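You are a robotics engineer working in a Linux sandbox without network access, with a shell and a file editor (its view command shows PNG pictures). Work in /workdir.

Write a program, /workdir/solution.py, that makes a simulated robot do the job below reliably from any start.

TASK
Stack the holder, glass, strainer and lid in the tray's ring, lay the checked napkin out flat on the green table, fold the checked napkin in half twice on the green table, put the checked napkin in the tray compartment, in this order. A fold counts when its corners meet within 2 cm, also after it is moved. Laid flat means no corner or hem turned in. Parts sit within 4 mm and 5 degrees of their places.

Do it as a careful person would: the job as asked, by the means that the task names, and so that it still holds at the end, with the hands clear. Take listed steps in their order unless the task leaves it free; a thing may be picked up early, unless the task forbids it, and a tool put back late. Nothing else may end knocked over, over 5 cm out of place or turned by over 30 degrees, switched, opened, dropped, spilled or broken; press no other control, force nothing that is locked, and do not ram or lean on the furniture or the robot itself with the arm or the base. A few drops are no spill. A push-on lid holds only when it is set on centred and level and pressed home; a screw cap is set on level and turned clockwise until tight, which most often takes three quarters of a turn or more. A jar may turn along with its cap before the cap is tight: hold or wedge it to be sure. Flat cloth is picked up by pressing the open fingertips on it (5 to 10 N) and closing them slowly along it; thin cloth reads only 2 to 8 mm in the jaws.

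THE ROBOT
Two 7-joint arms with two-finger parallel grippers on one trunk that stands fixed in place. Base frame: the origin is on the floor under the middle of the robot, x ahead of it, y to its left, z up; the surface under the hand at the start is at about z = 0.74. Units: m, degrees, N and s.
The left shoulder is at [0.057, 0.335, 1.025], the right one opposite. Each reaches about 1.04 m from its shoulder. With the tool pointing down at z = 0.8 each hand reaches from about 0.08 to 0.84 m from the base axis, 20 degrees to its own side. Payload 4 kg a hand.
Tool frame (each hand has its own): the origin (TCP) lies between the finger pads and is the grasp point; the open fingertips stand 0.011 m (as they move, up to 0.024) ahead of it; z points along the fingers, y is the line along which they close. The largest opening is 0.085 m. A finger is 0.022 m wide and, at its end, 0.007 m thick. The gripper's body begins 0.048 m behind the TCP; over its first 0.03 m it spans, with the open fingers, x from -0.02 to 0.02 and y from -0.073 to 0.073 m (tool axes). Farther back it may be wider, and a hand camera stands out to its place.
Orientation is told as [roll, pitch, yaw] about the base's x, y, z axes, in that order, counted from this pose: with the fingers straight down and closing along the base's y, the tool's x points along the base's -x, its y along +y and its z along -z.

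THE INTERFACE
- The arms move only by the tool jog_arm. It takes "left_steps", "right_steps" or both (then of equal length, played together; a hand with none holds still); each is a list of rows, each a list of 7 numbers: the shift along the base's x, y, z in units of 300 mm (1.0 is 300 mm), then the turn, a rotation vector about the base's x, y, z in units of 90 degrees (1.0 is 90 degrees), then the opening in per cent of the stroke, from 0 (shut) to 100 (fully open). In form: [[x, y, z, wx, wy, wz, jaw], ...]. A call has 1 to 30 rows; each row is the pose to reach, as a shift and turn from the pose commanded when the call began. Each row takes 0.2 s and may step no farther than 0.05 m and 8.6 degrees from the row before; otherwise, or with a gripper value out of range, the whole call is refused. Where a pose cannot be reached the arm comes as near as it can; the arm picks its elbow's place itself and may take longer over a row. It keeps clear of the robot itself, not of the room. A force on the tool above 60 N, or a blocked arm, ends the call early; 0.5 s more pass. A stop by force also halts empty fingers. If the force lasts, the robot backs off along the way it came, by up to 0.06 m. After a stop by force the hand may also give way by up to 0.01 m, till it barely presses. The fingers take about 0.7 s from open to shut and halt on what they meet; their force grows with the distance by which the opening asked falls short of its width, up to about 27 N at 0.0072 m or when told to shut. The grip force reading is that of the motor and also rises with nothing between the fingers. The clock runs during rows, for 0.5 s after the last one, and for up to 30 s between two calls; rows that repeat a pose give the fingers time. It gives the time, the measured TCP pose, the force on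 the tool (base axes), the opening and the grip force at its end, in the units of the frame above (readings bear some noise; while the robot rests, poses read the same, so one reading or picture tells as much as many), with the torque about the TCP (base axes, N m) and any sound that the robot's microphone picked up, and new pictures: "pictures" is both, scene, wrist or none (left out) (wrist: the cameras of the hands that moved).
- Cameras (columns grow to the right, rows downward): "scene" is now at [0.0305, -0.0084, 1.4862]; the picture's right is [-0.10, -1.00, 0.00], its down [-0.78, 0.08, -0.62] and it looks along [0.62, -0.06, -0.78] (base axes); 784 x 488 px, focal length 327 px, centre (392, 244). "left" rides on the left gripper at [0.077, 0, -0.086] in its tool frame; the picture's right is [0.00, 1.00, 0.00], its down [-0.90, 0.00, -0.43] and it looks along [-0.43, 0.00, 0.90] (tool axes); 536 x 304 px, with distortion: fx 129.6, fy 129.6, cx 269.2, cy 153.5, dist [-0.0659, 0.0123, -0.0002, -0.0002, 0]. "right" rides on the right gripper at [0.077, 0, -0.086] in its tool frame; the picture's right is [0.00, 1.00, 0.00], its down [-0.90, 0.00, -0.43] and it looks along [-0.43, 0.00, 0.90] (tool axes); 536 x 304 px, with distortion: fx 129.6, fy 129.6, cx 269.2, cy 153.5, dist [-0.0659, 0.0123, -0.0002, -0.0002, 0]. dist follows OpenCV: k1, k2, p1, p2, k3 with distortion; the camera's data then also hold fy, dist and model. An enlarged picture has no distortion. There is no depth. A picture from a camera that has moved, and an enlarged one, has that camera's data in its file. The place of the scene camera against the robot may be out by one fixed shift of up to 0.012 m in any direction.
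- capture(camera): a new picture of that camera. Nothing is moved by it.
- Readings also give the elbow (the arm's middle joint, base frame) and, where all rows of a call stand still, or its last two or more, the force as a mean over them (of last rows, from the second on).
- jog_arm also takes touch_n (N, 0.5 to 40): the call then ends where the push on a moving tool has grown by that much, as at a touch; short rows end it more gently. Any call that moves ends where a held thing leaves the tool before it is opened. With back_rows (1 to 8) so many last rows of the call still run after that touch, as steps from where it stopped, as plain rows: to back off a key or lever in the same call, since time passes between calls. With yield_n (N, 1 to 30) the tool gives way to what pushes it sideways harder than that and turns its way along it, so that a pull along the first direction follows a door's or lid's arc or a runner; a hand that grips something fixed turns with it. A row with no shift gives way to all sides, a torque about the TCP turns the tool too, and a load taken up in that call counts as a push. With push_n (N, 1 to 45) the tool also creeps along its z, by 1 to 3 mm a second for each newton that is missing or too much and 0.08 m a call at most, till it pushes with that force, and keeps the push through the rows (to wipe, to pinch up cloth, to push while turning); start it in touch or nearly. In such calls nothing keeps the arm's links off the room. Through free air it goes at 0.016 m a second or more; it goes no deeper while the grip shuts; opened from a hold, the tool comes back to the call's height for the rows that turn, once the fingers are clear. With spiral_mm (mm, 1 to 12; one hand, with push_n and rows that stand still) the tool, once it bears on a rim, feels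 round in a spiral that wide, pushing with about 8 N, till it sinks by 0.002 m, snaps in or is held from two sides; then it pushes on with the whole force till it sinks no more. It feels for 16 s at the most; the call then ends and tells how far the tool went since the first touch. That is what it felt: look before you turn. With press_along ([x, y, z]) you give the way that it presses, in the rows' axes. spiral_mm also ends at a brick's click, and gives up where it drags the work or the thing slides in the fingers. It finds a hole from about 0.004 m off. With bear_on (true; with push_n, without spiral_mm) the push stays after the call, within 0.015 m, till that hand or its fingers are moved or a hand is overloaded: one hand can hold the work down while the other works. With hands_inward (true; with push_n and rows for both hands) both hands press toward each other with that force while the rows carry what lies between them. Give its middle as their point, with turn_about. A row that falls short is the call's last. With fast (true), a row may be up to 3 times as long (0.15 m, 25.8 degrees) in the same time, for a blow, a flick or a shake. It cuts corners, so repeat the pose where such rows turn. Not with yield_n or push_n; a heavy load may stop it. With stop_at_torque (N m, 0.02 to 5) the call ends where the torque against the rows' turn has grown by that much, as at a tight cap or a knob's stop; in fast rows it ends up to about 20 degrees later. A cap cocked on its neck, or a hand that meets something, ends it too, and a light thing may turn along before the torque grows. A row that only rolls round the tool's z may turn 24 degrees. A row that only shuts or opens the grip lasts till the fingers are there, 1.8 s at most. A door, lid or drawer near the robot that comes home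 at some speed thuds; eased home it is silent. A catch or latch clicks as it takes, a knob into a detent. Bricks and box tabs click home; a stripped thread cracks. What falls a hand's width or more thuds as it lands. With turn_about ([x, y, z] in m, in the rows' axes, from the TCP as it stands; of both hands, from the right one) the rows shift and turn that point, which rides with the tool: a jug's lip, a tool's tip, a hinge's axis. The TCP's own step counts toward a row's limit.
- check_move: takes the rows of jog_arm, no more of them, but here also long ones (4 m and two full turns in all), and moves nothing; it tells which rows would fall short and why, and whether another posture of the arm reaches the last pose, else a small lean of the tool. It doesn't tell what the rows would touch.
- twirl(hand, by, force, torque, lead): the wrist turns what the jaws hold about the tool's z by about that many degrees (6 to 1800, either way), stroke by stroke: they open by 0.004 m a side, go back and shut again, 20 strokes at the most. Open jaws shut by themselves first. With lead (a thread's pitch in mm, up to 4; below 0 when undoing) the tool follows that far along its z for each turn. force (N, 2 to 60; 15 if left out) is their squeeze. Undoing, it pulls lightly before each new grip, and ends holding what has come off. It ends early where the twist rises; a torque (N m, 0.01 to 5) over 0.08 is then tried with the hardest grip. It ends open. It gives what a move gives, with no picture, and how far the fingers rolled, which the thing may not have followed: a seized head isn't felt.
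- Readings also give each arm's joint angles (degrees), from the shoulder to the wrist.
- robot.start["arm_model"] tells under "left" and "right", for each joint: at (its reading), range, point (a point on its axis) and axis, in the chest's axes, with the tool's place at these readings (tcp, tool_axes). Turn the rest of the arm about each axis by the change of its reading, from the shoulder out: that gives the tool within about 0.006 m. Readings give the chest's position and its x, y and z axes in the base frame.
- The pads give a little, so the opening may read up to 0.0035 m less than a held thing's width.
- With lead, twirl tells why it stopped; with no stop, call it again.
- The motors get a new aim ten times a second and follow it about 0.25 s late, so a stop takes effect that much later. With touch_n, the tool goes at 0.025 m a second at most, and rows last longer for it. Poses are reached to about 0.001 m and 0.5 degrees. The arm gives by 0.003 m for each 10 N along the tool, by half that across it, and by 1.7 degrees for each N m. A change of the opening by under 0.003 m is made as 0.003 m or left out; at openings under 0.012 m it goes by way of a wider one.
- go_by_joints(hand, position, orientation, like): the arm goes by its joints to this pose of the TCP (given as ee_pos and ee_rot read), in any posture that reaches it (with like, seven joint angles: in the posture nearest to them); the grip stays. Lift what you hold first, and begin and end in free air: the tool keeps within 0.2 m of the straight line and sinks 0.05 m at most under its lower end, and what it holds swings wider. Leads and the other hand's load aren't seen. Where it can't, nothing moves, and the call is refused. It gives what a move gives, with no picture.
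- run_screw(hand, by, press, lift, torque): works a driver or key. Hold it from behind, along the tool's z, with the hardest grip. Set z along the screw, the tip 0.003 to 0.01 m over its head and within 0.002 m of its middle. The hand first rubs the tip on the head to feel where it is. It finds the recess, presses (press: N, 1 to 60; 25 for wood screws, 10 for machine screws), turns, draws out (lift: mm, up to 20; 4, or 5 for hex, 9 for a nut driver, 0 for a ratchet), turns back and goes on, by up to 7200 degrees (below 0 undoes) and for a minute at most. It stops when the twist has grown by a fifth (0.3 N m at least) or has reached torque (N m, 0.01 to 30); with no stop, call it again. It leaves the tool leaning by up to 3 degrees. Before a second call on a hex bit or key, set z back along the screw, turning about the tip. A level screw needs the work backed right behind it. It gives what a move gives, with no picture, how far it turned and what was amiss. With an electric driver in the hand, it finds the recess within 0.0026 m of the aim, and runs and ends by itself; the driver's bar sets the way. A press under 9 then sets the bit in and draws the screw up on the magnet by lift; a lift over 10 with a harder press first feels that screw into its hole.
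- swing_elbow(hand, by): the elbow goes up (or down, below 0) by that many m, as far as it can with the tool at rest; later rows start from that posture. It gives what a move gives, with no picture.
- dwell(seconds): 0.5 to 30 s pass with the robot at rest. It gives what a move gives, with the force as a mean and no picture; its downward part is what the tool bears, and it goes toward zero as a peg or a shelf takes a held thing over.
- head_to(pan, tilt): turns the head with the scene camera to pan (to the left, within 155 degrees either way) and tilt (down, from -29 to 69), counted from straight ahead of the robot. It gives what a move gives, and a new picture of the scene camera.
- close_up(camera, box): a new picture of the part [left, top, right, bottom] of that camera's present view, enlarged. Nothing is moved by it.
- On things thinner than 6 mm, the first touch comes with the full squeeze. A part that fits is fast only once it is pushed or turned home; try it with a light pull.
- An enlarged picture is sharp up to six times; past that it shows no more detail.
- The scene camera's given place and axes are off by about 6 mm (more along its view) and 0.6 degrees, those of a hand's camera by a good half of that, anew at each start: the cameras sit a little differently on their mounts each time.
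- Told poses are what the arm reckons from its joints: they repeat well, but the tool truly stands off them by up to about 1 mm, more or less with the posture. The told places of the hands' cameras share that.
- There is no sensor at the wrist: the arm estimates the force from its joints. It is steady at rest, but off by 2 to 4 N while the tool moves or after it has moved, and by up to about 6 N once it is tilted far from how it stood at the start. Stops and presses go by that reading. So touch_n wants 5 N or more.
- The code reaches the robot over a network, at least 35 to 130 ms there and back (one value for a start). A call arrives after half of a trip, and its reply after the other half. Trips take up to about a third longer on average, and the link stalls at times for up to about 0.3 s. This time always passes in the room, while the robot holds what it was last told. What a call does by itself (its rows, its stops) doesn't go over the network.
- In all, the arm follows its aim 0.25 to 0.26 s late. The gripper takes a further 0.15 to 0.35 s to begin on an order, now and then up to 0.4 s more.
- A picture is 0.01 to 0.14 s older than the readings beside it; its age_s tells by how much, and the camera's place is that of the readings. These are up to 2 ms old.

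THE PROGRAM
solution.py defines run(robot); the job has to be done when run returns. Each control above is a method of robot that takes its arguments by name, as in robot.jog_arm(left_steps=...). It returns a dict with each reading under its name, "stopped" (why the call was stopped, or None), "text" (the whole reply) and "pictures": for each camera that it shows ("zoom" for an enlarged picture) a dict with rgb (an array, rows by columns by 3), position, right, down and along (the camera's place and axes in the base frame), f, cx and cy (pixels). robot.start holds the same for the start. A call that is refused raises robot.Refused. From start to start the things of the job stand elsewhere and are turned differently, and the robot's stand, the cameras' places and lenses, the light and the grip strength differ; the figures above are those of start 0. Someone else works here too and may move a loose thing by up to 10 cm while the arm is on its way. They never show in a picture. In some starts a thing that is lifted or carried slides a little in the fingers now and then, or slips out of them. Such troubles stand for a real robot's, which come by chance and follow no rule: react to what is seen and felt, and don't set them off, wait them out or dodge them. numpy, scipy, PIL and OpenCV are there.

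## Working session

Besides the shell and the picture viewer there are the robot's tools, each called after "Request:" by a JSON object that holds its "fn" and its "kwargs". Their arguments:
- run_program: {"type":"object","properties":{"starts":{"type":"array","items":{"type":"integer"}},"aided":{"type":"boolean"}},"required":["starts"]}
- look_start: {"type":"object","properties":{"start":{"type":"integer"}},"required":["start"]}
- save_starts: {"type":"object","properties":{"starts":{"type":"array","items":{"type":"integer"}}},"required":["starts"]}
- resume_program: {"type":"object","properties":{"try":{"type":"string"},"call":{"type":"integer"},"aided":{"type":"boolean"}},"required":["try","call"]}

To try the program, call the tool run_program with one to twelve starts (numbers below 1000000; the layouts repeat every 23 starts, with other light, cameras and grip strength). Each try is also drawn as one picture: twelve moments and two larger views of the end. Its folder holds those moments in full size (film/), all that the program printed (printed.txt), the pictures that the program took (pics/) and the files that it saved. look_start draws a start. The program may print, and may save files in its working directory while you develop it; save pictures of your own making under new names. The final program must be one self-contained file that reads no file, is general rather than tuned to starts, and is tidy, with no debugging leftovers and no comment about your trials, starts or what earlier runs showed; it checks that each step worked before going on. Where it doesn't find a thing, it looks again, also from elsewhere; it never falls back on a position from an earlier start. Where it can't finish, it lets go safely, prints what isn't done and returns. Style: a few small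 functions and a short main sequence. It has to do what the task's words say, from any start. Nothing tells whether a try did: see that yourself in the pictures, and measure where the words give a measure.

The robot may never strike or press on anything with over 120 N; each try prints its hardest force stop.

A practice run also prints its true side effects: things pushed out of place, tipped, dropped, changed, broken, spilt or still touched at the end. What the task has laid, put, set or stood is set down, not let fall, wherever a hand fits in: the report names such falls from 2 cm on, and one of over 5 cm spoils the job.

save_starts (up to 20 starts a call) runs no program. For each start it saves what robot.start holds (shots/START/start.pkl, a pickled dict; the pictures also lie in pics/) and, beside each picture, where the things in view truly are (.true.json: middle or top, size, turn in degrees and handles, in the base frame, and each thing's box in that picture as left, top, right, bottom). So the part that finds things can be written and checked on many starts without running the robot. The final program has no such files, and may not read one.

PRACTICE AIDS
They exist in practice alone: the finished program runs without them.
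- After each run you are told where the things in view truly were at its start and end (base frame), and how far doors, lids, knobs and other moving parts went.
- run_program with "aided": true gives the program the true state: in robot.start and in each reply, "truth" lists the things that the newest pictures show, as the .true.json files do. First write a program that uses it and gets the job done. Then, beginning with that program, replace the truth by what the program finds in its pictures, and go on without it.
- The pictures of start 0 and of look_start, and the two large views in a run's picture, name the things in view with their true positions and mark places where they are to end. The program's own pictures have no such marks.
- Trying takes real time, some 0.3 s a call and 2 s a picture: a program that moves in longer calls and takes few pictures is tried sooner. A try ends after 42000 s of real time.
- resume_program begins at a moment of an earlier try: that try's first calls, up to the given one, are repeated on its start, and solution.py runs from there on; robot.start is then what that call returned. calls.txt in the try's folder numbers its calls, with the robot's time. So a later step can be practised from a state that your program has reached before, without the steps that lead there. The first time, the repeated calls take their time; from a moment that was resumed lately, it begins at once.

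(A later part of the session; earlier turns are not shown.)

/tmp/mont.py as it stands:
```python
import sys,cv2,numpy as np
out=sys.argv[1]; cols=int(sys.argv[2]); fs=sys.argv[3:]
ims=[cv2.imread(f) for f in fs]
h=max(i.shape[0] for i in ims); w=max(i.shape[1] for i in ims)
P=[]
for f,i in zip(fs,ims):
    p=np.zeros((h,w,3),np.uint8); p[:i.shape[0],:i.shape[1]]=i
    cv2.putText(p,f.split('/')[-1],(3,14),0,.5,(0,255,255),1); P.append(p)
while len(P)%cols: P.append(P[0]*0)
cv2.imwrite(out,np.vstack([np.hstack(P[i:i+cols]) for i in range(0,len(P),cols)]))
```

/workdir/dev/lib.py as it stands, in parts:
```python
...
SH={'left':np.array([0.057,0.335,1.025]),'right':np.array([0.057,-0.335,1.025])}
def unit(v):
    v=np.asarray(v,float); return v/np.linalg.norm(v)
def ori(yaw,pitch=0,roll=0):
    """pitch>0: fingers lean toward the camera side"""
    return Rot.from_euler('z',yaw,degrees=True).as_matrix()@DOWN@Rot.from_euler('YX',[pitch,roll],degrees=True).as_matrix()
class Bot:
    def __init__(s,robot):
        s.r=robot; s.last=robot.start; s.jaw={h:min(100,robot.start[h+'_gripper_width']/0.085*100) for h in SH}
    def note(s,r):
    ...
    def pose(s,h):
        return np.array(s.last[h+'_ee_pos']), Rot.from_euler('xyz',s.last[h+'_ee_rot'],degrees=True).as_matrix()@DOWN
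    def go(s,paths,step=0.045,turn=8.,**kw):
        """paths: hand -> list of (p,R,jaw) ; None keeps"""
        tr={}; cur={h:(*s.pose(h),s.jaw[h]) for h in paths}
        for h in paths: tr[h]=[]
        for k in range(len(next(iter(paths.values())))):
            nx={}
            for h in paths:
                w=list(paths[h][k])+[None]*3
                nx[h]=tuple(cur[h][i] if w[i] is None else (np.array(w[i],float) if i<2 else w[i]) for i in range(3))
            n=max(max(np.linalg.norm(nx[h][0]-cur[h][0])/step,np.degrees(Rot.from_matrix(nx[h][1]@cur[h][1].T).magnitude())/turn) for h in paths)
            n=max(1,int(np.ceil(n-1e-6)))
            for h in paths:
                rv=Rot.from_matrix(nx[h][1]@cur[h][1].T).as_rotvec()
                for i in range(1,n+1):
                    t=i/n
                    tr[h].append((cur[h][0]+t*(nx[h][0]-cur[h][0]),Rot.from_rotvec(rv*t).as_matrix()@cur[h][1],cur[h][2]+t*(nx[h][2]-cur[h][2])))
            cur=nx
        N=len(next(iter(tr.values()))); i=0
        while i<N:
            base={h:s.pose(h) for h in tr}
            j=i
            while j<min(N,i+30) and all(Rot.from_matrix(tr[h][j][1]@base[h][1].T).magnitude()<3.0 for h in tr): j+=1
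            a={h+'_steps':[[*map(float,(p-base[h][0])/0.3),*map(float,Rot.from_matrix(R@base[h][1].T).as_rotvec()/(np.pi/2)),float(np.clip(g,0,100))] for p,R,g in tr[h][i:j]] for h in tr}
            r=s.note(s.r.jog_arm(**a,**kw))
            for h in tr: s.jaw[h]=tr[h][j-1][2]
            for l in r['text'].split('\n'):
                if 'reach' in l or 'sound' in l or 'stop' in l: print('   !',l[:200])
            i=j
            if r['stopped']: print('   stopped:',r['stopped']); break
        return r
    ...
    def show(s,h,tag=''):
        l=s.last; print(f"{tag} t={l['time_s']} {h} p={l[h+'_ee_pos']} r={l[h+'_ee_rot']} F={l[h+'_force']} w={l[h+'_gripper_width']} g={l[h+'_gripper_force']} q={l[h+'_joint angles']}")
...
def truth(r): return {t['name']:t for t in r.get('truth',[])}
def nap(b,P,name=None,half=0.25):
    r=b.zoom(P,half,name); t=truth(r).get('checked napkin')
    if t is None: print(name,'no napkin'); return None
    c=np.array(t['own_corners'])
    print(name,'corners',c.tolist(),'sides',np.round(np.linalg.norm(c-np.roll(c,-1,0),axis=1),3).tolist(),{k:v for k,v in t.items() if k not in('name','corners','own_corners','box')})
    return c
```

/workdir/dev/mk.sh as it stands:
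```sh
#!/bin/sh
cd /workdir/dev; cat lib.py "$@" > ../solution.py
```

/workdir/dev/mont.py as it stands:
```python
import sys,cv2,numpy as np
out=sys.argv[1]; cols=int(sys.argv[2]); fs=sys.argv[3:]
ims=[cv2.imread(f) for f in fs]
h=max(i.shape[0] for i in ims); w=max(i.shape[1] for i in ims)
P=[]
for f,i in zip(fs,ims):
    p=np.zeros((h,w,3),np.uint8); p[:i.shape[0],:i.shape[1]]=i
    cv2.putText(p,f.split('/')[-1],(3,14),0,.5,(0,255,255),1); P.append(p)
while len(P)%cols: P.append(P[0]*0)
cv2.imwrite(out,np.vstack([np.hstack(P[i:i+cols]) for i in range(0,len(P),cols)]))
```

```bash
cd /workdir/runs/005_start3; ls . pics; cat calls.txt; head -c 1800 printed.txt; python3 /workdir/dev/mont.py /tmp/m.png 2 $(ls pics/*zoom*.png)
```

```text
.:
a.png
b.png
c.png
calls.txt
d.png
e.png
film
film.png
pics
printed.txt
solution.py

pics:
000_left.json
000_left.png
000_right.json
000_right.png
000_scene.json
000_scene.png
005_zoom.json
005_zoom.png
008_zoom.json
008_zoom.png
009_zoom.json
009_zoom.png
011_zoom.json
011_zoom.png
013_zoom.json
013_zoom.png
018_zoom.json
018_zoom.png
1 5.0 s jog_arm
2 7.8 s jog_arm
3 10.2 s jog_arm
4 10.3 s close_up
5 14.5 s jog_arm
6 14.5 s close_up
7 14.6 s close_up
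8 15.6 s jog_arm
9 15.6 s close_up
10 17.8 s jog_arm
11 17.8 s close_up
12 19.2 s jog_arm
13 20.5 s jog_arm
14 23.0 s jog_arm
15 23.1 s close_up
yaw -225.67403689798448
 t=7.8 right p=[0.5988, -0.247, 0.8005] r=[0.1, -0.3, 134.5] F=[1.1, -1.6, -2.1] w=0.042 g=0.1 q=[19.6, 47.6, 19.5, 84.1, -18.5, 51.8, -39.9]
   ! stopped in row 2 (right hand): the force on the tool changed by as much as was asked; the commanded pose now lies on the row's line, as far along as the tool got
   stopped: stopped in row 2 (right hand): the force on the tool changed by as much as was asked; the commanded pose now lies on the row's line, as far along as the tool got
touch t=10.2 right p=[0.5994, -0.2464, 0.7641] r=[0.1, -0.3, 134.5] F=[0.5, -0.3, -1.4] w=0.042 g=0.5 q=[19.0, 50.9, 18.4, 84.9, -19.6, 47.5, -39.1]
time_s: 10.2
left_ee_pos: [0.496, 0.3477, 1.0392]
left_ee_rot: [0.0, 0.0, 0.0]
left_force: [0.4, -0.4, 0.1]
left_wrist_torque: [0.06, 0.05, 0.02]
left_gripper_width: 0.0852
left_gripper_force: 0.1
left_joint angles: [39.9, 27.2, 66.0, 87.3, -24.9, 81.7, -152.7]
left_elbow: [0.217, 0.2111, 1.397]
right_ee_pos: [0.5994, -0.2464, 0.7641]
right_ee_rot: [0.1, -0.3, 134.5]
right_force: [0.5, -0.3, -1.4]
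right_wrist_torque: [0.14, 0.03, 0.32]
right_gripper_width: 0.042
right_gripper_force: 0.5
right_joint angles: [19.0, 50.9, 18.4, 84.9, -19.6, 47.5, -39.1]
right_elbow: [0.372, -0.228, 1.2882]
right joints allow a turn about the tool's z of: [160.0, -270.0]
chest position: [-0.0001, 0.0001, 1.025]
chest axes: [[1.0, 0.0, 0.0], [0.0, 1.0, 0.0], [0.0, 0.0, 1.0]]
head pan, tilt: [0.9, 50.8]
stopped in row 2 (right hand): the force on the tool changed by as much as was asked; the commanded pose now lies on the row's line, as far along as the tool got
a corners [[0.576, -0.089, 0.74], [0.451, -0.193, 0.741], [0.714, -0.323, 0.741], [0.836, -0.195, 0.741]] sides [0.163, 0.293, 0.177, 0.281] {'centre': [0.64, -0.207, 0.75], 'top_z': 0.777, 
```

View /tmp/m.png

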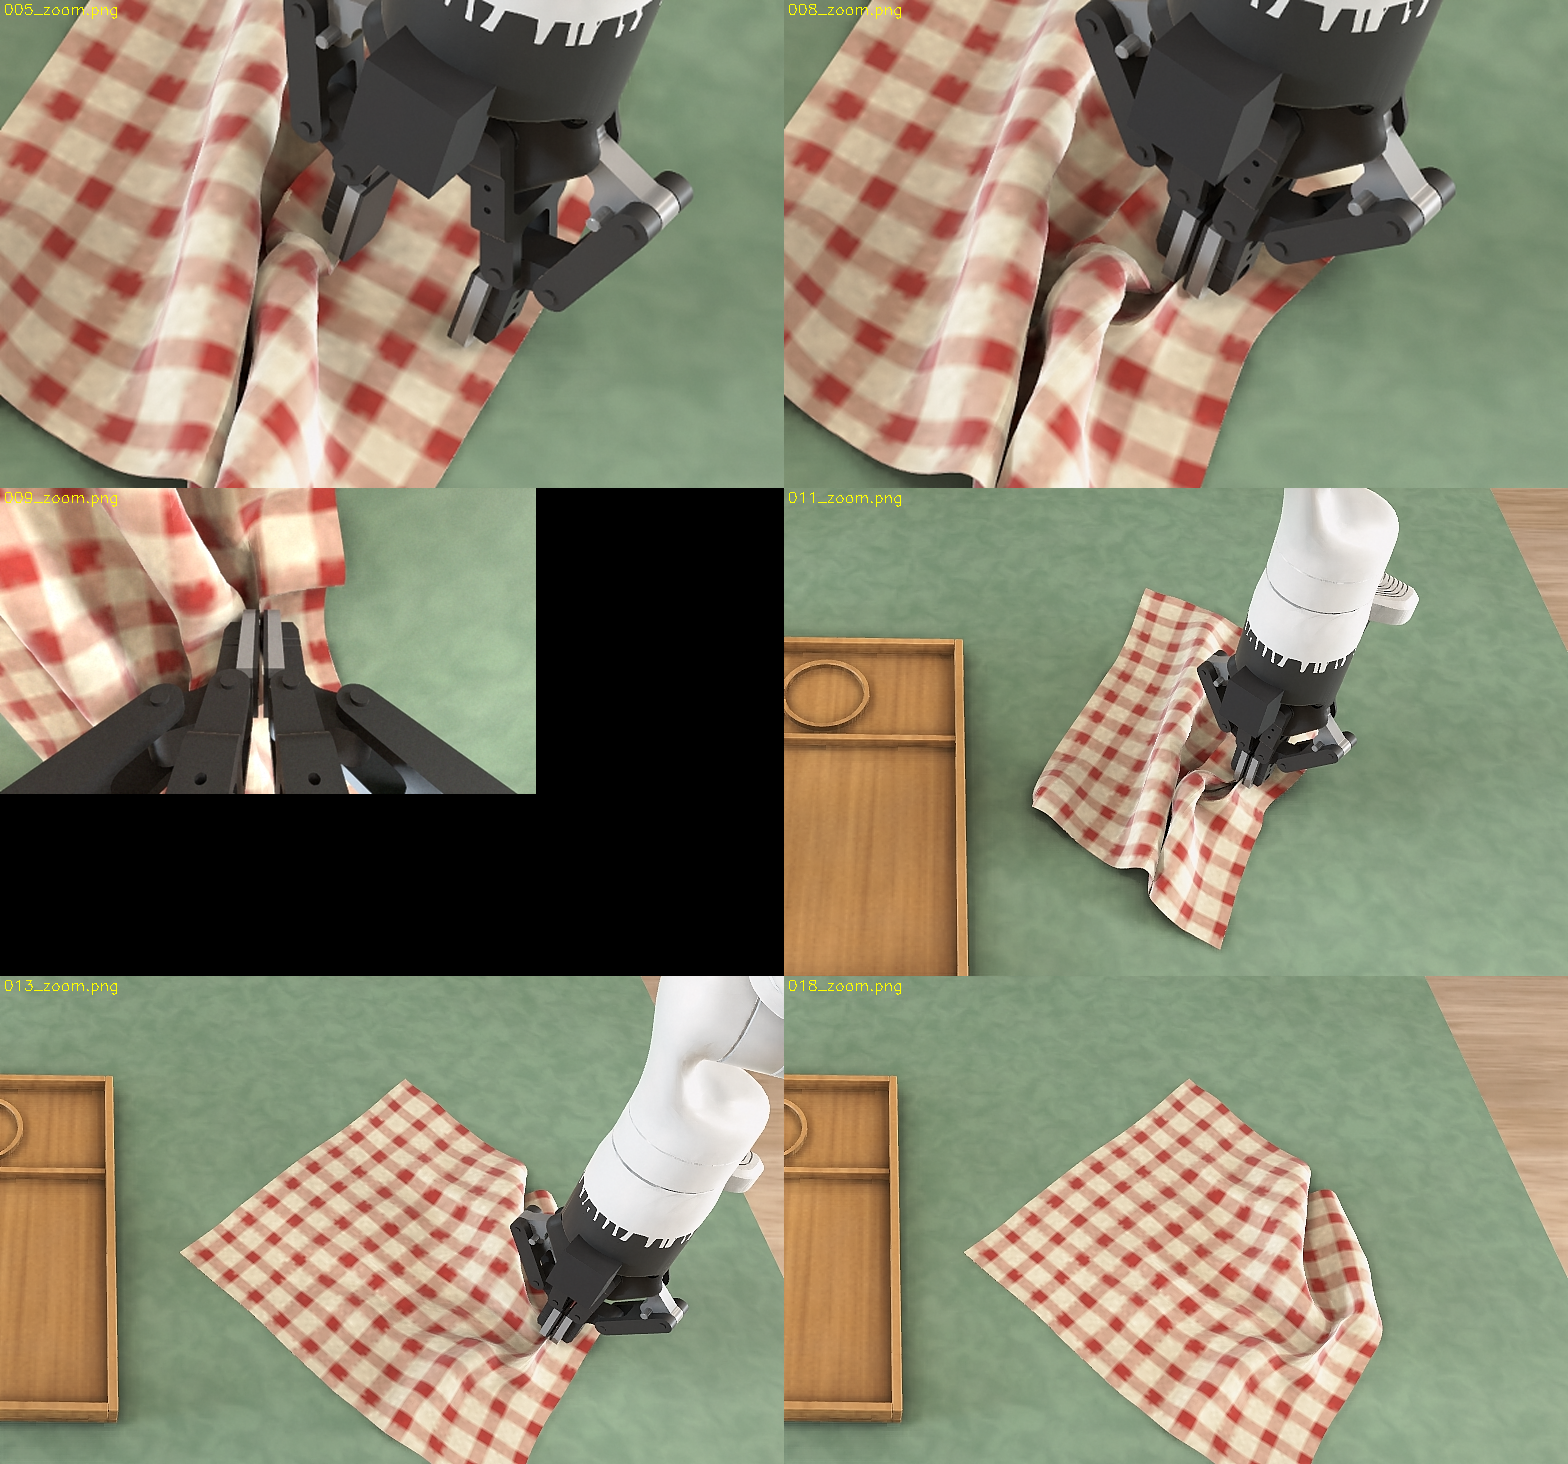

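```bash
cd /workdir/dev
python3 - <<'E'
import json
L={}
for s in range(23):
    for c in ['scene','left','right']:
        for t in json.load(open(f'/workdir/shots/{s}/pics/000_{c}.true.json'))['things']:
            if t['name']=='checked napkin': L[s]=t['centre'][:2]
open('/workdir/dev/lib.py','a').write(f'''
LAY={L}
def layout(robot):
    c=truth(robot.start)['checked napkin']['centre'][:2]
    return min(LAY,key=lambda s:np.hypot(LAY[s][0]-c[0],LAY[s][1]-c[1]))
def tip(jaw):
    w=jaw/100*0.085
    return 0.011+0.0135*(1-(w/0.085)**2.2)
def lean(h,p,yaw):
    """tool with given yaw, leaned away from the shoulder just enough to reach"""
    d=(np.array(p)-SH[h])*[1,1,0]; r=np.linalg.norm(d); a=np.arcsin(np.clip((r-0.68)/0.333,0,0.8))
    return Rot.from_rotvec(np.cross(unit(d),[0,0,1])*a).as_matrix()@ori(yaw)
def at(p,R,jaw,z):
    """pose that puts the fingertips' lowest edge at height z over point p"""
    q=np.array([p[0],p[1],z])-R[:,2]*tip(jaw); q[2]+=abs(R[2,0])*0.011+abs(R[2,1])*(0.007+jaw/100*0.0425)
    return (q,R,jaw)
''')
E
sed -i 's/            r=s.note(s.r.jog_arm(\*\*a,\*\*kw))/            t0=time.time(); ts=s.last["time_s"]; r=s.note(s.r.jog_arm(**a,**kw)); s.tm.append((j-i,round(r["time_s"]-ts,1),round(time.time()-t0,1)))/; s/s.r=robot; s.last/s.tm=[]; s.r=robot; s.last/' lib.py
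sed -i "s/if 'reach' in l or 'sound' in l or 'stop' in l: print/if 'reach' in l or 'sound' in l: print/; s/print('   stopped:',r\['stopped'\])/print('   stopped:',r['stopped'][:90])/" lib.py
cat > e2.py <<'E'
def pressdrag(b,jobs,jaw=0,f=6):
    """jobs: hand->(from,to)"""
    R={h:lean(h,max(j,key=lambda p:np.linalg.norm(p[:2]-SH[h][:2])),-180+np.degrees(np.arctan2(*(j[0]-SH[h])[1::-1]))) for h,j in jobs.items()}
    b.go({h:[at(j[0],R[h],jaw,0.80),at(j[0],R[h],jaw,0.745)] for h,j in jobs.items()})
    b.go({h:[(None,None,None)]*4 for h in jobs},push_n=f,press_along=[0,0,-1])
    for h in jobs: b.show(h,'pressed')
    b.go({h:[(b.pose(h)[0]+(j[1]-j[0])*[1,1,0],)] for h,j in jobs.items()},step=0.015,push_n=f,press_along=[0,0,-1])
    for h in jobs: b.show(h,'dragged')
    b.go({h:[(b.pose(h)[0]+[0,0,0.06],)] for h in jobs})
def inset(c,i,d=0.02):
    return c[i]+d*(unit(c[(i+1)%4]-c[i])+unit(c[i-1]-c[i]))
def run(robot):
    b=Bot(robot); t0=time.time(); L=layout(robot)
    T=truth(robot.start); c=np.array(T['checked napkin']['own_corners']); C=c.mean(0)
    xn=T['green table']['top'][0]-0.34+0.04; yl=T['tea tray']['centre'][1]-0.118-0.04
    t=np.array([[xn,yl,.74],[xn,yl-.3,.74],[xn+.3,yl-.3,.74],[xn+.3,yl,.74]]); C=t.mean(0); print(t)
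    b.go({'left':[([0.45,0.2,0.95],ori(-100),0),([0.45,0.1,0.95],ori(-210),0)],'right':[([0.45,-0.25,0.95],ori(-80),0),([0.42,-0.3,0.95],ori(-160),0)]})
    if L==3:
        pressdrag(b,{'left':(inset(c,0),inset(t,0)),'right':(inset(c,1),inset(t,1))})
    else:
        pressdrag(b,{'right':(inset(c,1),inset(t,1))})
        c=nap(b,C,'a0')
        pressdrag(b,{'left':(inset(c,0),inset(t,0))})
    c=nap(b,C,'a')
    pressdrag(b,{'left':(inset(c,3),inset(t,3)),'right':(inset(c,2),inset(t,2))})
    b.go({'left':[([0.45,0.2,0.95],ori(-210))],'right':[([0.4,-0.55,0.95],ori(-180))]})
    c=nap(b,C,'b')
    print('real',time.time()-t0,b.tm)
E
./mk.sh e2.py
```

```text
(no output)
```

Request:
{"fn": "run_program", "kwargs": {"starts": [3,5], "aided": true}}

```text
start 3: the program ran to its end; ended at 23 s after 13 calls; force stops 0; side effects: none; picture: runs/006_start3/film.png
truly, at the start (base frame, m): glass holder middle [0.725, 0.345, 0.781], turned -28.0 degrees; tea glass middle [0.616, 0.324, 0.795], turned -86.0 degrees; tea strainer middle [0.533, 0.319, 0.783], turned -86.0 degrees; strainer lid middle [0.447, 0.345, 0.766], turned 120.0 degrees; checked napkin middle [0.639, -0.208, 0.752], its own corners [[0.576, -0.089, 0.74], [0.441, -0.213, 0.741], [0.714, -0.323, 0.741], [0.837, -0.195, 0.741]], 56% lying open; green table top [0.715, 0.01, 0.74], turned -90.0 degrees; tray compartment top [0.528, 0.095, 0.746], turned -90.0 degrees; narrow board middle [0.588, 0.322, 0.746], turned -86.0 degrees; tea tray middle [0.58, 0.095, 0.75], turned -90.0 degrees
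truly, at the end (base frame, m): glass holder middle [0.725, 0.345, 0.781], turned -28.0 degrees; tea glass middle [0.616, 0.324, 0.795], turned -86.0 degrees; tea strainer middle [0.533, 0.319, 0.783], turned -86.0 degrees; strainer lid middle [0.447, 0.345, 0.766], turned 120.0 degrees; checked napkin middle [0.564, -0.202, 0.741], its own corners [[0.417, -0.037, 0.741], [0.401, -0.35, 0.741], [0.713, -0.36, 0.741], [0.72, -0.048, 0.741]], 96% lying open; green table top [0.715, 0.01, 0.74], turned -90.0 degrees; tray compartment top [0.528, 0.095, 0.746], turned -90.0 degrees; tea tray middle [0.58, 0.095, 0.75], turned -90.0 degrees; narrow board middle [0.588, 0.322, 0.746], turned -86.0 degrees
[[ 0.415 -0.063  0.74 ]
 [ 0.415 -0.363  0.74 ]
 [ 0.715 -0.363  0.74 ]
 [ 0.715 -0.063  0.74 ]]
pressed t=10.2 left p=[0.5796, -0.11, 0.7653] r=[0.1, 1.2, 139.8] F=[0.0, -1.0, 3.5] w=0.0 g=35.0 q=[41.9, 66.0, 5.2, 46.7, -5.3, 66.3, 2.5]
pressed t=10.2 right p=[0.475, -0.2067, 0.7654] r=[0.2, 0.4, -162.8] F=[-1.2, -1.9, 7.5] w=0.0 g=35.3 q=[15.0, 40.4, -2.2, 109.2, 3.2, 30.1, -2.2]
dragged t=12.8 left p=[0.4342, -0.0846, 0.7653] r=[0.2, 1.4, 139.8] F=[1.7, -2.4, 4.2] w=0.0 g=35.2 q=[50.3, 50.4, 4.4, 83.6, -4.9, 44.8, -3.8]
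dragged t=12.8 right p=[0.4373, -0.34, 0.7653] r=[0.0, 0.6, -162.5] F=[1.0, 4.0, 6.3] w=0.0 g=35.1 q=[-5.2, 36.6, -4.6, 120.1, 6.6, 22.9, 12.9]
a corners [[0.412, -0.036, 0.741], [0.403, -0.35, 0.741], [0.715, -0.349, 0.741], [0.72, -0.041, 0.741]] sides [0.314, 0.312, 0.308, 0.308] {'centre': [0.564, -0.197, 0.741], 'top_z': 0.752, 'lies_open': 0.96}
pressed t=17.5 left p=[0.6951, -0.0574, 0.7675] r=[0.3, 14.2, 148.0] F=[0.1, -0.4, 3.3] w=0.0 g=35.0 q=[32.7, 65.5, 4.6, 49.4, -6.0, 51.2, 4.0]
pressed t=17.5 right p=[0.6964, -0.3284, 0.7654] r=[0.0, 0.3, -179.6] F=[-2.6, -0.7, 6.1] w=0.0 g=35.6 q=[-0.1, 60.0, -0.3, 60.7, 0.3, 59.0, 0.2]
dragged t=18.4 left p=[0.6909, -0.0791, 0.7673] r=[0.2, 14.2, 148.0] F=[0.7, 1.7, 6.3] w=0.0 g=35.4 q=[34.6, 66.8, 5.1, 46.3, -5.8, 52.9, 1.9]
dragged t=18.4 right p=[0.6969, -0.3401, 0.7655] r=[-0.2, 0.5, -179.6] F=[-0.6, 1.8, 4.6] w=0.0 g=35.2 q=[-1.4, 60.0, -0.5, 60.7, 0.3, 58.9, 1.4]
b corners [[0.417, -0.037, 0.741], [0.401, -0.35, 0.741], [0.713, -0.36, 0.741], [0.72, -0.048, 0.741]] sides [0.313, 0.312, 0.312, 0.303] {'centre': [0.564, -0.202, 0.741], 'top_z': 0.753, 'lies_open': 0.96}
real 154.0266990661621 [(22, 5.0, 19.3), (5, 1.5, 7.2), (9, 2.4, 12.1), (4, 1.3, 16.5), (10, 2.6, 31.1), (2, 1.1, 11.0), (8, 2.2, 10.5), (4, 1.4, 12.9), (2, 0.9, 9.4), (2, 1.0, 8.7), (9, 3.1, 12.3)]

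start 5: the program ran to its end; ended at 29 s after 18 calls; force stops 0; side effects: none; picture: runs/006_start5/film.png
truly, at the start (base frame, m): glass holder middle [0.727, 0.334, 0.781], turned -103.0 degrees; tea glass middle [0.639, 0.361, 0.795], turned -103.0 degrees; tea strainer middle [0.558, 0.38, 0.783], turned -103.0 degrees; strainer lid middle [0.485, 0.397, 0.766], turned -103.0 degrees; checked napkin middle [0.629, -0.196, 0.751], its own corners [[0.565, -0.05, 0.741], [0.432, -0.204, 0.741], [0.705, -0.308, 0.741], [0.827, -0.18, 0.741]], 57% lying open; green table top [0.715, 0.06, 0.74], turned -90.0 degrees; tray compartment top [0.528, 0.145, 0.746], turned -90.0 degrees; narrow board middle [0.611, 0.367, 0.746], turned -103.0 degrees; tea tray middle [0.58, 0.145, 0.75], turned -90.0 degrees
truly, at the end (base frame, m): glass holder middle [0.727, 0.334, 0.781], turned -103.0 degrees; tea glass middle [0.639, 0.361, 0.795], turned -103.0 degrees; tea strainer middle [0.558, 0.38, 0.783], turned -103.0 degrees; strainer lid middle [0.485, 0.397, 0.766], turned -103.0 degrees; checked napkin middle [0.565, -0.171, 0.741], its own corners [[0.42, -0.008, 0.741], [0.402, -0.324, 0.741], [0.718, -0.32, 0.741], [0.715, -0.014, 0.741]], 94% lying open; green table top [0.715, 0.06, 0.74], turned -90.0 degrees; tray compartment top [0.528, 0.145, 0.746], turned -90.0 degrees; tea tray middle [0.58, 0.145, 0.75], turned -90.0 degrees; narrow board middle [0.611, 0.367, 0.746], turned -103.0 degrees
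[[ 0.415 -0.013  0.74 ]
 [ 0.415 -0.313  0.74 ]
 [ 0.715 -0.313  0.74 ]
 [ 0.715 -0.013  0.74 ]]
pressed t=9.7 right p=[0.4632, -0.1956, 0.7649] r=[0.1, -0.1, -161.0] F=[-0.1, -1.6, 6.6] w=0.0 g=20.0 q=[17.3, 40.0, -1.5, 110.3, 2.1, 29.9, -1.2]
dragged t=11.7 right p=[0.4355, -0.2919, 0.765] r=[0.0, 0.1, -160.9] F=[0.7, 2.3, 5.5] w=0.0 g=20.7 q=[3.4, 36.7, -3.0, 119.7, 4.5, 23.6, 9.2]
a0 corners [[0.565, -0.043, 0.741], [0.406, -0.303, 0.741], [0.708, -0.319, 0.741], [0.819, -0.181, 0.741]] sides [0.305, 0.302, 0.177, 0.289] {'centre': [0.615, -0.224, 0.745], 'top_z': 0.774, 'lies_open': 0.77}
pressed t=16.4 left p=[0.5727, -0.0694, 0.7652] r=[0.1, 0.1, 142.0] F=[0.1, 0.6, 5.2] w=0.0 g=20.2 q=[42.2, 62.1, 11.1, 56.3, -11.2, 62.4, 6.2]
dragged t=19.0 left p=[0.4365, -0.0336, 0.765] r=[0.2, 0.4, 142.1] F=[3.7, -1.1, 5.1] w=0.0 g=19.9 q=[49.7, 47.7, 9.7, 90.6, -11.0, 42.2, 3.0]
a corners [[0.421, -0.008, 0.741], [0.397, -0.321, 0.741], [0.707, -0.338, 0.741], [0.72, -0.028, 0.741]] sides [0.314, 0.31, 0.31, 0.3] {'centre': [0.563, -0.178, 0.741], 'top_z': 0.758, 'lies_open': 0.95}
pressed t=23.8 left p=[0.6953, -0.0437, 0.767] r=[-0.1, 11.6, 149.1] F=[-0.4, 0.8, 4.8] w=0.0 g=20.1 q=[34.5, 66.5, 12.2, 47.0, -13.4, 55.9, 6.6]
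pressed t=23.8 right p=[0.6883, -0.3169, 0.765] r=[0.0, 0.0, -178.1] F=[-0.1, -1.6, 5.4] w=0.0 g=21.0 q=[1.6, 59.3, 1.1, 62.5, -1.2, 58.3, 1.5]
dragged t=24.8 left p=[0.6904, -0.0308, 0.7667] r=[0.0, 11.7, 149.1] F=[0.4, -1.1, 2.9] w=0.0 g=20.2 q=[33.9, 64.7, 11.7, 51.3, -13.4, 53.4, 8.0]
dragged t=24.8 right p=[0.6966, -0.2936, 0.7651] r=[0.1, 0.1, -178.2] F=[-0.9, -2.8, 6.8] w=0.0 g=20.2 q=[3.8, 60.4, 1.4, 59.9, -1.3, 59.7, -0.7]
b corners [[0.42, -0.008, 0.741], [0.402, -0.324, 0.741], [0.718, -0.32, 0.741], [0.715, -0.014, 0.741]] sides [0.317, 0.316, 0.306, 0.295] {'centre': [0.565, -0.171, 0.741], 'top_z': 0.754, 'lies_open': 0.94}
real 184.79857635498047 [(22, 5.0, 17.7), (5, 1.6, 5.6), (6, 1.7, 8.3), (4, 1.4, 17.4), (7, 2.0, 20.9), (2, 1.0, 8.2), (8, 2.4, 9.9), (4, 1.3, 11.0), (10, 2.6, 22.4), (2, 1.0, 7.0), (8, 2.4, 9.6), (4, 1.4, 11.9), (2, 1.0, 9.2), (2, 1.1, 10.3), (10, 3.3, 10.9)]
```

```bash
cd /workdir/runs; ls
```

```text
002_start1
004_start0
005_start3
006_start3
006_start5
```

```bash
cd /workdir/runs
python3 ../dev/mont.py /tmp/m.png 2 006_start3/a.png 006_start3/b.png 006_start5/a.png 006_start5/b.png; cat 006_start3/calls.txt
```

```text
1 5.0 s jog_arm
2 6.5 s jog_arm
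3 8.9 s jog_arm
4 10.2 s jog_arm
5 12.8 s jog_arm
6 13.9 s jog_arm
7 13.9 s close_up
8 16.1 s jog_arm
9 17.5 s jog_arm
10 18.4 s jog_arm
11 19.4 s jog_arm
12 22.5 s jog_arm
13 22.5 s close_up
```

View /tmp/m.png

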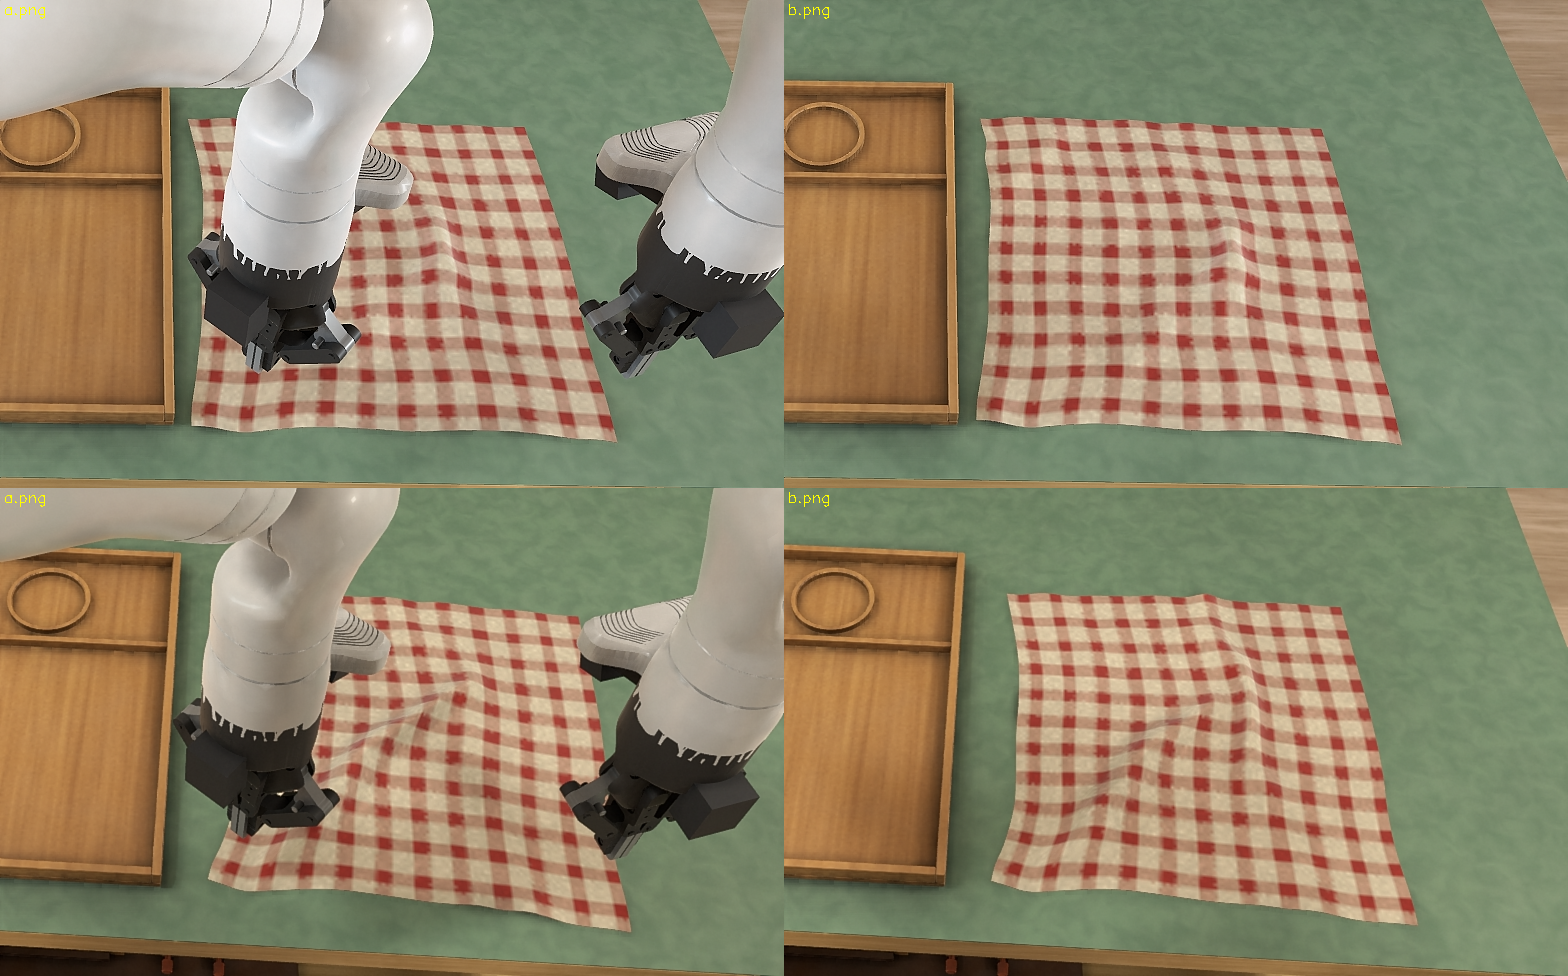

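```bash
cd /workdir/dev && cat >> lib.py <<'E'
def Ry(a): return Rot.from_euler('y',a,degrees=True).as_matrix()
def Rx(a): return Rot.from_euler('x',a,degrees=True).as_matrix()
def Rz(a): return Rot.from_euler('z',a,degrees=True).as_matrix()
def wrist(b,h,name):
    r=b.r.close_up(camera=h,box=[200,130,340,230]); cv2.imwrite(name+'.png',r['pictures']['zoom']['rgb'][:,:,::-1])
def pinch(b,jobs,jaw=45,f=7,n=6):
    """jobs: hand->(p,R)"""
    b.go({h:[at(p,R,jaw,0.80),at(p,R,jaw,0.744)] for h,(p,R) in jobs.items()})
    b.go({h:[(None,None,None)]*3+[(None,None,j) for j in np.linspace(jaw,0,n+1)[1:]]+[(None,None,0)]*3 for h in jobs},push_n=f,press_along=[0,0,-1])
    for h in jobs: b.show(h,'pinched')
def tipat(p,R,jaw=0): return (np.array(p)-R[:,2]*tip(0),R,jaw)
E
cat > e3.py <<'E'
def run(robot):
    b=Bot(robot); t0=time.time()
    c=np.array([[0.417, -0.037, 0.741], [0.401, -0.35, 0.741], [0.713, -0.36, 0.741], [0.72, -0.048, 0.741]]); C=c.mean(0)
    RL=ori(-225,18); RR=ori(-180,0)
    pl=c[3]+[-0.012,-0.012,0]; pr=c[2]+[-0.010,0.02,0]
    b.go({'left':[([0.6,0.05,0.87],RL,45)],'right':[([0.6,-0.4,0.87],RR,45)]})
    pinch(b,{'left':(pl,RL),'right':(pr,RR)})
    wrist(b,'left','l0'); wrist(b,'right','r0')
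    el=c[0]+[0.004,-0.012,0]; er=c[1]+[0.004,0.02,0]
    def path(p,e,R,a,ts): return [tipat(p+(e-p)*t+[0,0,0.008+0.11*np.sin(np.pi*t)],Ry(-a*t)@R) for t in ts]
    b.go({'left':path(pl,el,RL,35,[0.05,0.15,0.3]),'right':path(pr,er,RR,50,[0.05,0.15,0.3])},step=0.03)
    nap(b,C,'a'); wrist(b,'left','l1'); wrist(b,'right','r1'); b.show('left'); b.show('right')
    ts=[.4,.5,.6,.7,.8,.9,.95,1]
    b.go({'left':path(pl,el,RL,35,ts),'right':path(pr,er,RR,50,ts)},step=0.03)
    nap(b,C,'b'); wrist(b,'left','l2'); wrist(b,'right','r2')
    b.go({h:[(None,None,15),(None,None,30),(None,None,30),(None,None,30),(b.pose(h)[0]-b.pose(h)[1][:,2]*0.05,),(b.pose(h)[0]+[0,0.15 if h=='left' else -0.1,0.15],)] for h in SH})
    nap(b,C,'c')
    print('real',time.time()-t0,b.tm)
E
./mk.sh e3.py
```

```text
(no output)
```

Request:
{"fn": "resume_program", "kwargs": {"try": "006_start3", "call": 12, "aided": true}}

```text
start 3: the program ran to its end; ended at 43 s after 16 calls; force stops 0; side effects: none; picture: runs/007_start3/film.png
truly, at the start (base frame, m): glass holder middle [0.725, 0.345, 0.781], turned -28.0 degrees; tea glass middle [0.616, 0.324, 0.795], turned -86.0 degrees; tea strainer middle [0.533, 0.319, 0.783], turned -86.0 degrees; strainer lid middle [0.447, 0.345, 0.766], turned 120.0 degrees; checked napkin middle [0.639, -0.208, 0.752], its own corners [[0.576, -0.089, 0.74], [0.441, -0.213, 0.741], [0.714, -0.323, 0.741], [0.837, -0.195, 0.741]], 56% lying open; green table top [0.715, 0.01, 0.74], turned -90.0 degrees; tray compartment top [0.528, 0.095, 0.746], turned -90.0 degrees; narrow board middle [0.588, 0.322, 0.746], turned -86.0 degrees; tea tray middle [0.58, 0.095, 0.75], turned -90.0 degrees
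truly, at the end (base frame, m): glass holder middle [0.725, 0.345, 0.781], turned -28.0 degrees; tea glass middle [0.616, 0.324, 0.795], turned -86.0 degrees; tea strainer middle [0.533, 0.319, 0.783], turned -86.0 degrees; strainer lid middle [0.447, 0.345, 0.766], turned 120.0 degrees; checked napkin middle [0.53, -0.175, 0.743], its own corners [[0.398, -0.036, 0.741], [0.43, -0.349, 0.741], [0.7, -0.238, 0.741], [0.505, -0.026, 0.741]], 66% lying open; green table top [0.715, 0.01, 0.74], turned -90.0 degrees; tray compartment top [0.528, 0.095, 0.746], turned -90.0 degrees; tea tray middle [0.58, 0.095, 0.75], turned -90.0 degrees; narrow board middle [0.588, 0.322, 0.746], turned -86.0 degrees
pinched t=32.6 left p=[0.7032, -0.0574, 0.7674] r=[0.1, 18.1, 134.7] F=[1.2, -2.9, 6.8] w=0.0008 g=43.7 q=[28.6, 64.5, -0.5, 53.0, -6.6, 45.4, 20.4]
pinched t=32.6 right p=[0.7054, -0.3385, 0.7655] r=[-0.1, 0.2, 180.0] F=[-1.6, 0.6, 7.0] w=0.0 g=35.2 q=[-1.2, 61.3, -0.5, 57.6, 0.3, 60.9, 0.8]
a corners [[0.413, -0.037, 0.741], [0.421, -0.351, 0.741], [0.734, -0.312, 0.741], [0.639, -0.044, 0.83]] sides [0.314, 0.315, 0.298, 0.243] {'centre': [0.562, -0.188, 0.75], 'top_z': 0.837, 'lies_open': 0.83}
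 t=34.9 left p=[0.6114, -0.0487, 0.8558] r=[-8.2, 25.0, 132.0] F=[0.4, -0.6, 2.2] w=0.0004 g=43.9 q=[39.2, 43.3, 5.9, 85.8, -2.6, 25.0, 12.4]
 t=34.9 right p=[0.6056, -0.338, 0.8561] r=[0.1, 14.8, -179.9] F=[-1.4, -0.4, -1.7] w=0.0 g=36.0 q=[-2.0, 34.5, -1.3, 98.9, 1.0, 31.7, 0.3]
   ! right hand out of reach, approached as far as the arm can: row 9 (row 9: joint 4 at its end (1 is at the shoulder); short by 0.009 m and 1.0 degrees)
b corners [[0.398, -0.036, 0.741], [0.43, -0.349, 0.741], [0.7, -0.238, 0.741], [0.509, -0.039, 0.831]] sides [0.315, 0.292, 0.29, 0.143] {'centre': [0.53, -0.175, 0.75], 'top_z': 0.833, 'lies_open': 0.66}
   ! right hand out of reach, approached as far as the arm can: row 6 (row 6: joint 4 at its end (1 is at the shoulder); short by 0.009 m and 0.0 degrees)
c corners [[0.398, -0.036, 0.741], [0.43, -0.349, 0.741], [0.7, -0.238, 0.741], [0.505, -0.026, 0.741]] sides [0.315, 0.292, 0.288, 0.107] {'centre': [0.53, -0.175, 0.743], 'top_z': 0.764, 'lies_open': 0.66}
real 177.23717141151428 [(6, 2.5, 9.6), (6, 2.5, 14.7), (12, 5.1, 58.2), (7, 2.3, 25.3), (14, 3.3, 31.3), (11, 5.1, 19.4)]
```

```bash
cd /workdir/runs/007_start3; cat > ../../dev/mont2.py <<'E'
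import sys,cv2,numpy as np
out=sys.argv[1]; cols=int(sys.argv[2]); fs=sys.argv[3:]
P=[]
for f in fs:
    p=cv2.resize(cv2.imread(f),(500,300),interpolation=cv2.INTER_AREA)
    cv2.putText(p,f[-22:],(3,14),0,.5,(0,255,255),1); P.append(p)
while len(P)%cols: P.append(P[0]*0)
cv2.imwrite(out,np.vstack([np.hstack(P[i:i+cols]) for i in range(0,len(P),cols)]))
E
python3 ../../dev/mont2.py /tmp/m.png 3 l0.png l1.png l2.png r0.png r1.png r2.png a.png b.png c.png
```

```text
(no output)
```

View /tmp/m.png

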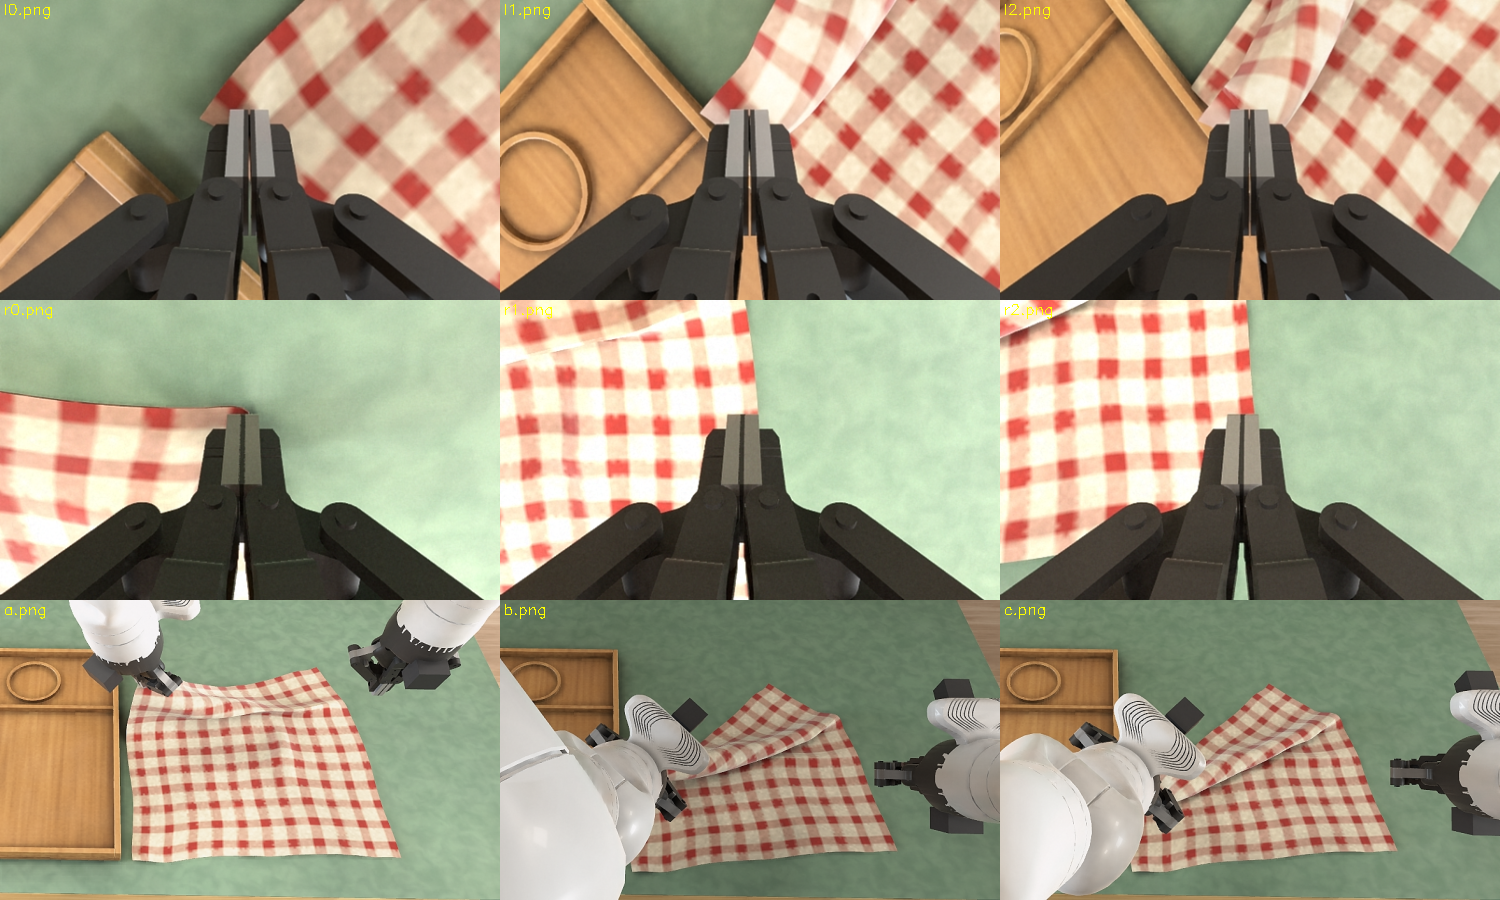

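```bash
cd /workdir/dev
cat >> lib.py <<'E'
def pinch2(b,jobs,jaw=42,f=7,n=6):
    """jobs: hand->(p,R,inward); inner finger stays put"""
    b.go({h:[at(p,R,jaw,0.79),at(p,R,jaw,0.743)] for h,(p,R,d) in jobs.items()})
    w=jaw/100*0.085
    b.go({h:[(None,None,None)]*2+[(b.pose(h)[0]+d*w/2*t,None,jaw*(1-t)) for t in np.linspace(0,1,n+1)[1:]]+[(None,None,0)]*3 for h,(p,R,d) in jobs.items()},push_n=f,press_along=[0,0,-1])
    for h in jobs: b.show(h,'pinched')
E
cat > e4.py <<'E'
def run(robot):
    b=Bot(robot); t0=time.time()
    c=np.array([[0.417, -0.037, 0.741], [0.401, -0.35, 0.741], [0.713, -0.36, 0.741], [0.72, -0.048, 0.741]]); C=c.mean(0)
    RL=ori(-225,18); RR=ori(-135,0)
    dl=unit([-1,-1,0]); dr=unit([-1,1,0])
    pl=c[3]+dl*0.034; pr=c[2]+dr*0.034
    b.go({'left':[([0.6,0.05,0.87],RL,42)],'right':[([0.6,-0.4,0.87],RR,42)]})
    pinch2(b,{'left':(pl,RL,dl),'right':(pr,RR,dr)})
    wrist(b,'left','l0'); wrist(b,'right','r0')
    pl=pl+dl*.018; pr=pr+dr*.018
    el=c[0]+[0.024,-0.028,0]; er=c[1]+[0.024,0.028,0]
    def path(p,e,R,a,ts): return [tipat(p+(e-p)*t+[0,0,0.012+0.10*np.sin(np.pi*t)],Ry(-a*t)@R) for t in ts]
    b.go({'left':path(pl,el,RL,15,[0.03,0.15,0.3]),'right':path(pr,er,RR,15,[0.03,0.15,0.3])},step=0.035)
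    nap(b,C,'a'); wrist(b,'left','l1'); wrist(b,'right','r1'); b.show('left'); b.show('right')
    ts=[.4,.5,.6,.7,.8,.9,.95,1]
    b.go({'left':path(pl,el,RL,15,ts),'right':path(pr,er,RR,15,ts)},step=0.04)
    nap(b,C,'b'); wrist(b,'left','l2'); wrist(b,'right','r2')
    b.go({h:[(None,None,15),(None,None,30),(None,None,30),(None,None,30),(b.pose(h)[0]+[-0.01,0,0.04],),(b.pose(h)[0]+[0,0.15 if h=='left' else -0.1,0.15],)] for h in SH})
    nap(b,C,'c')
    print('real',time.time()-t0,b.tm)
E
./mk.sh e4.py
```

```text
(no output)
```

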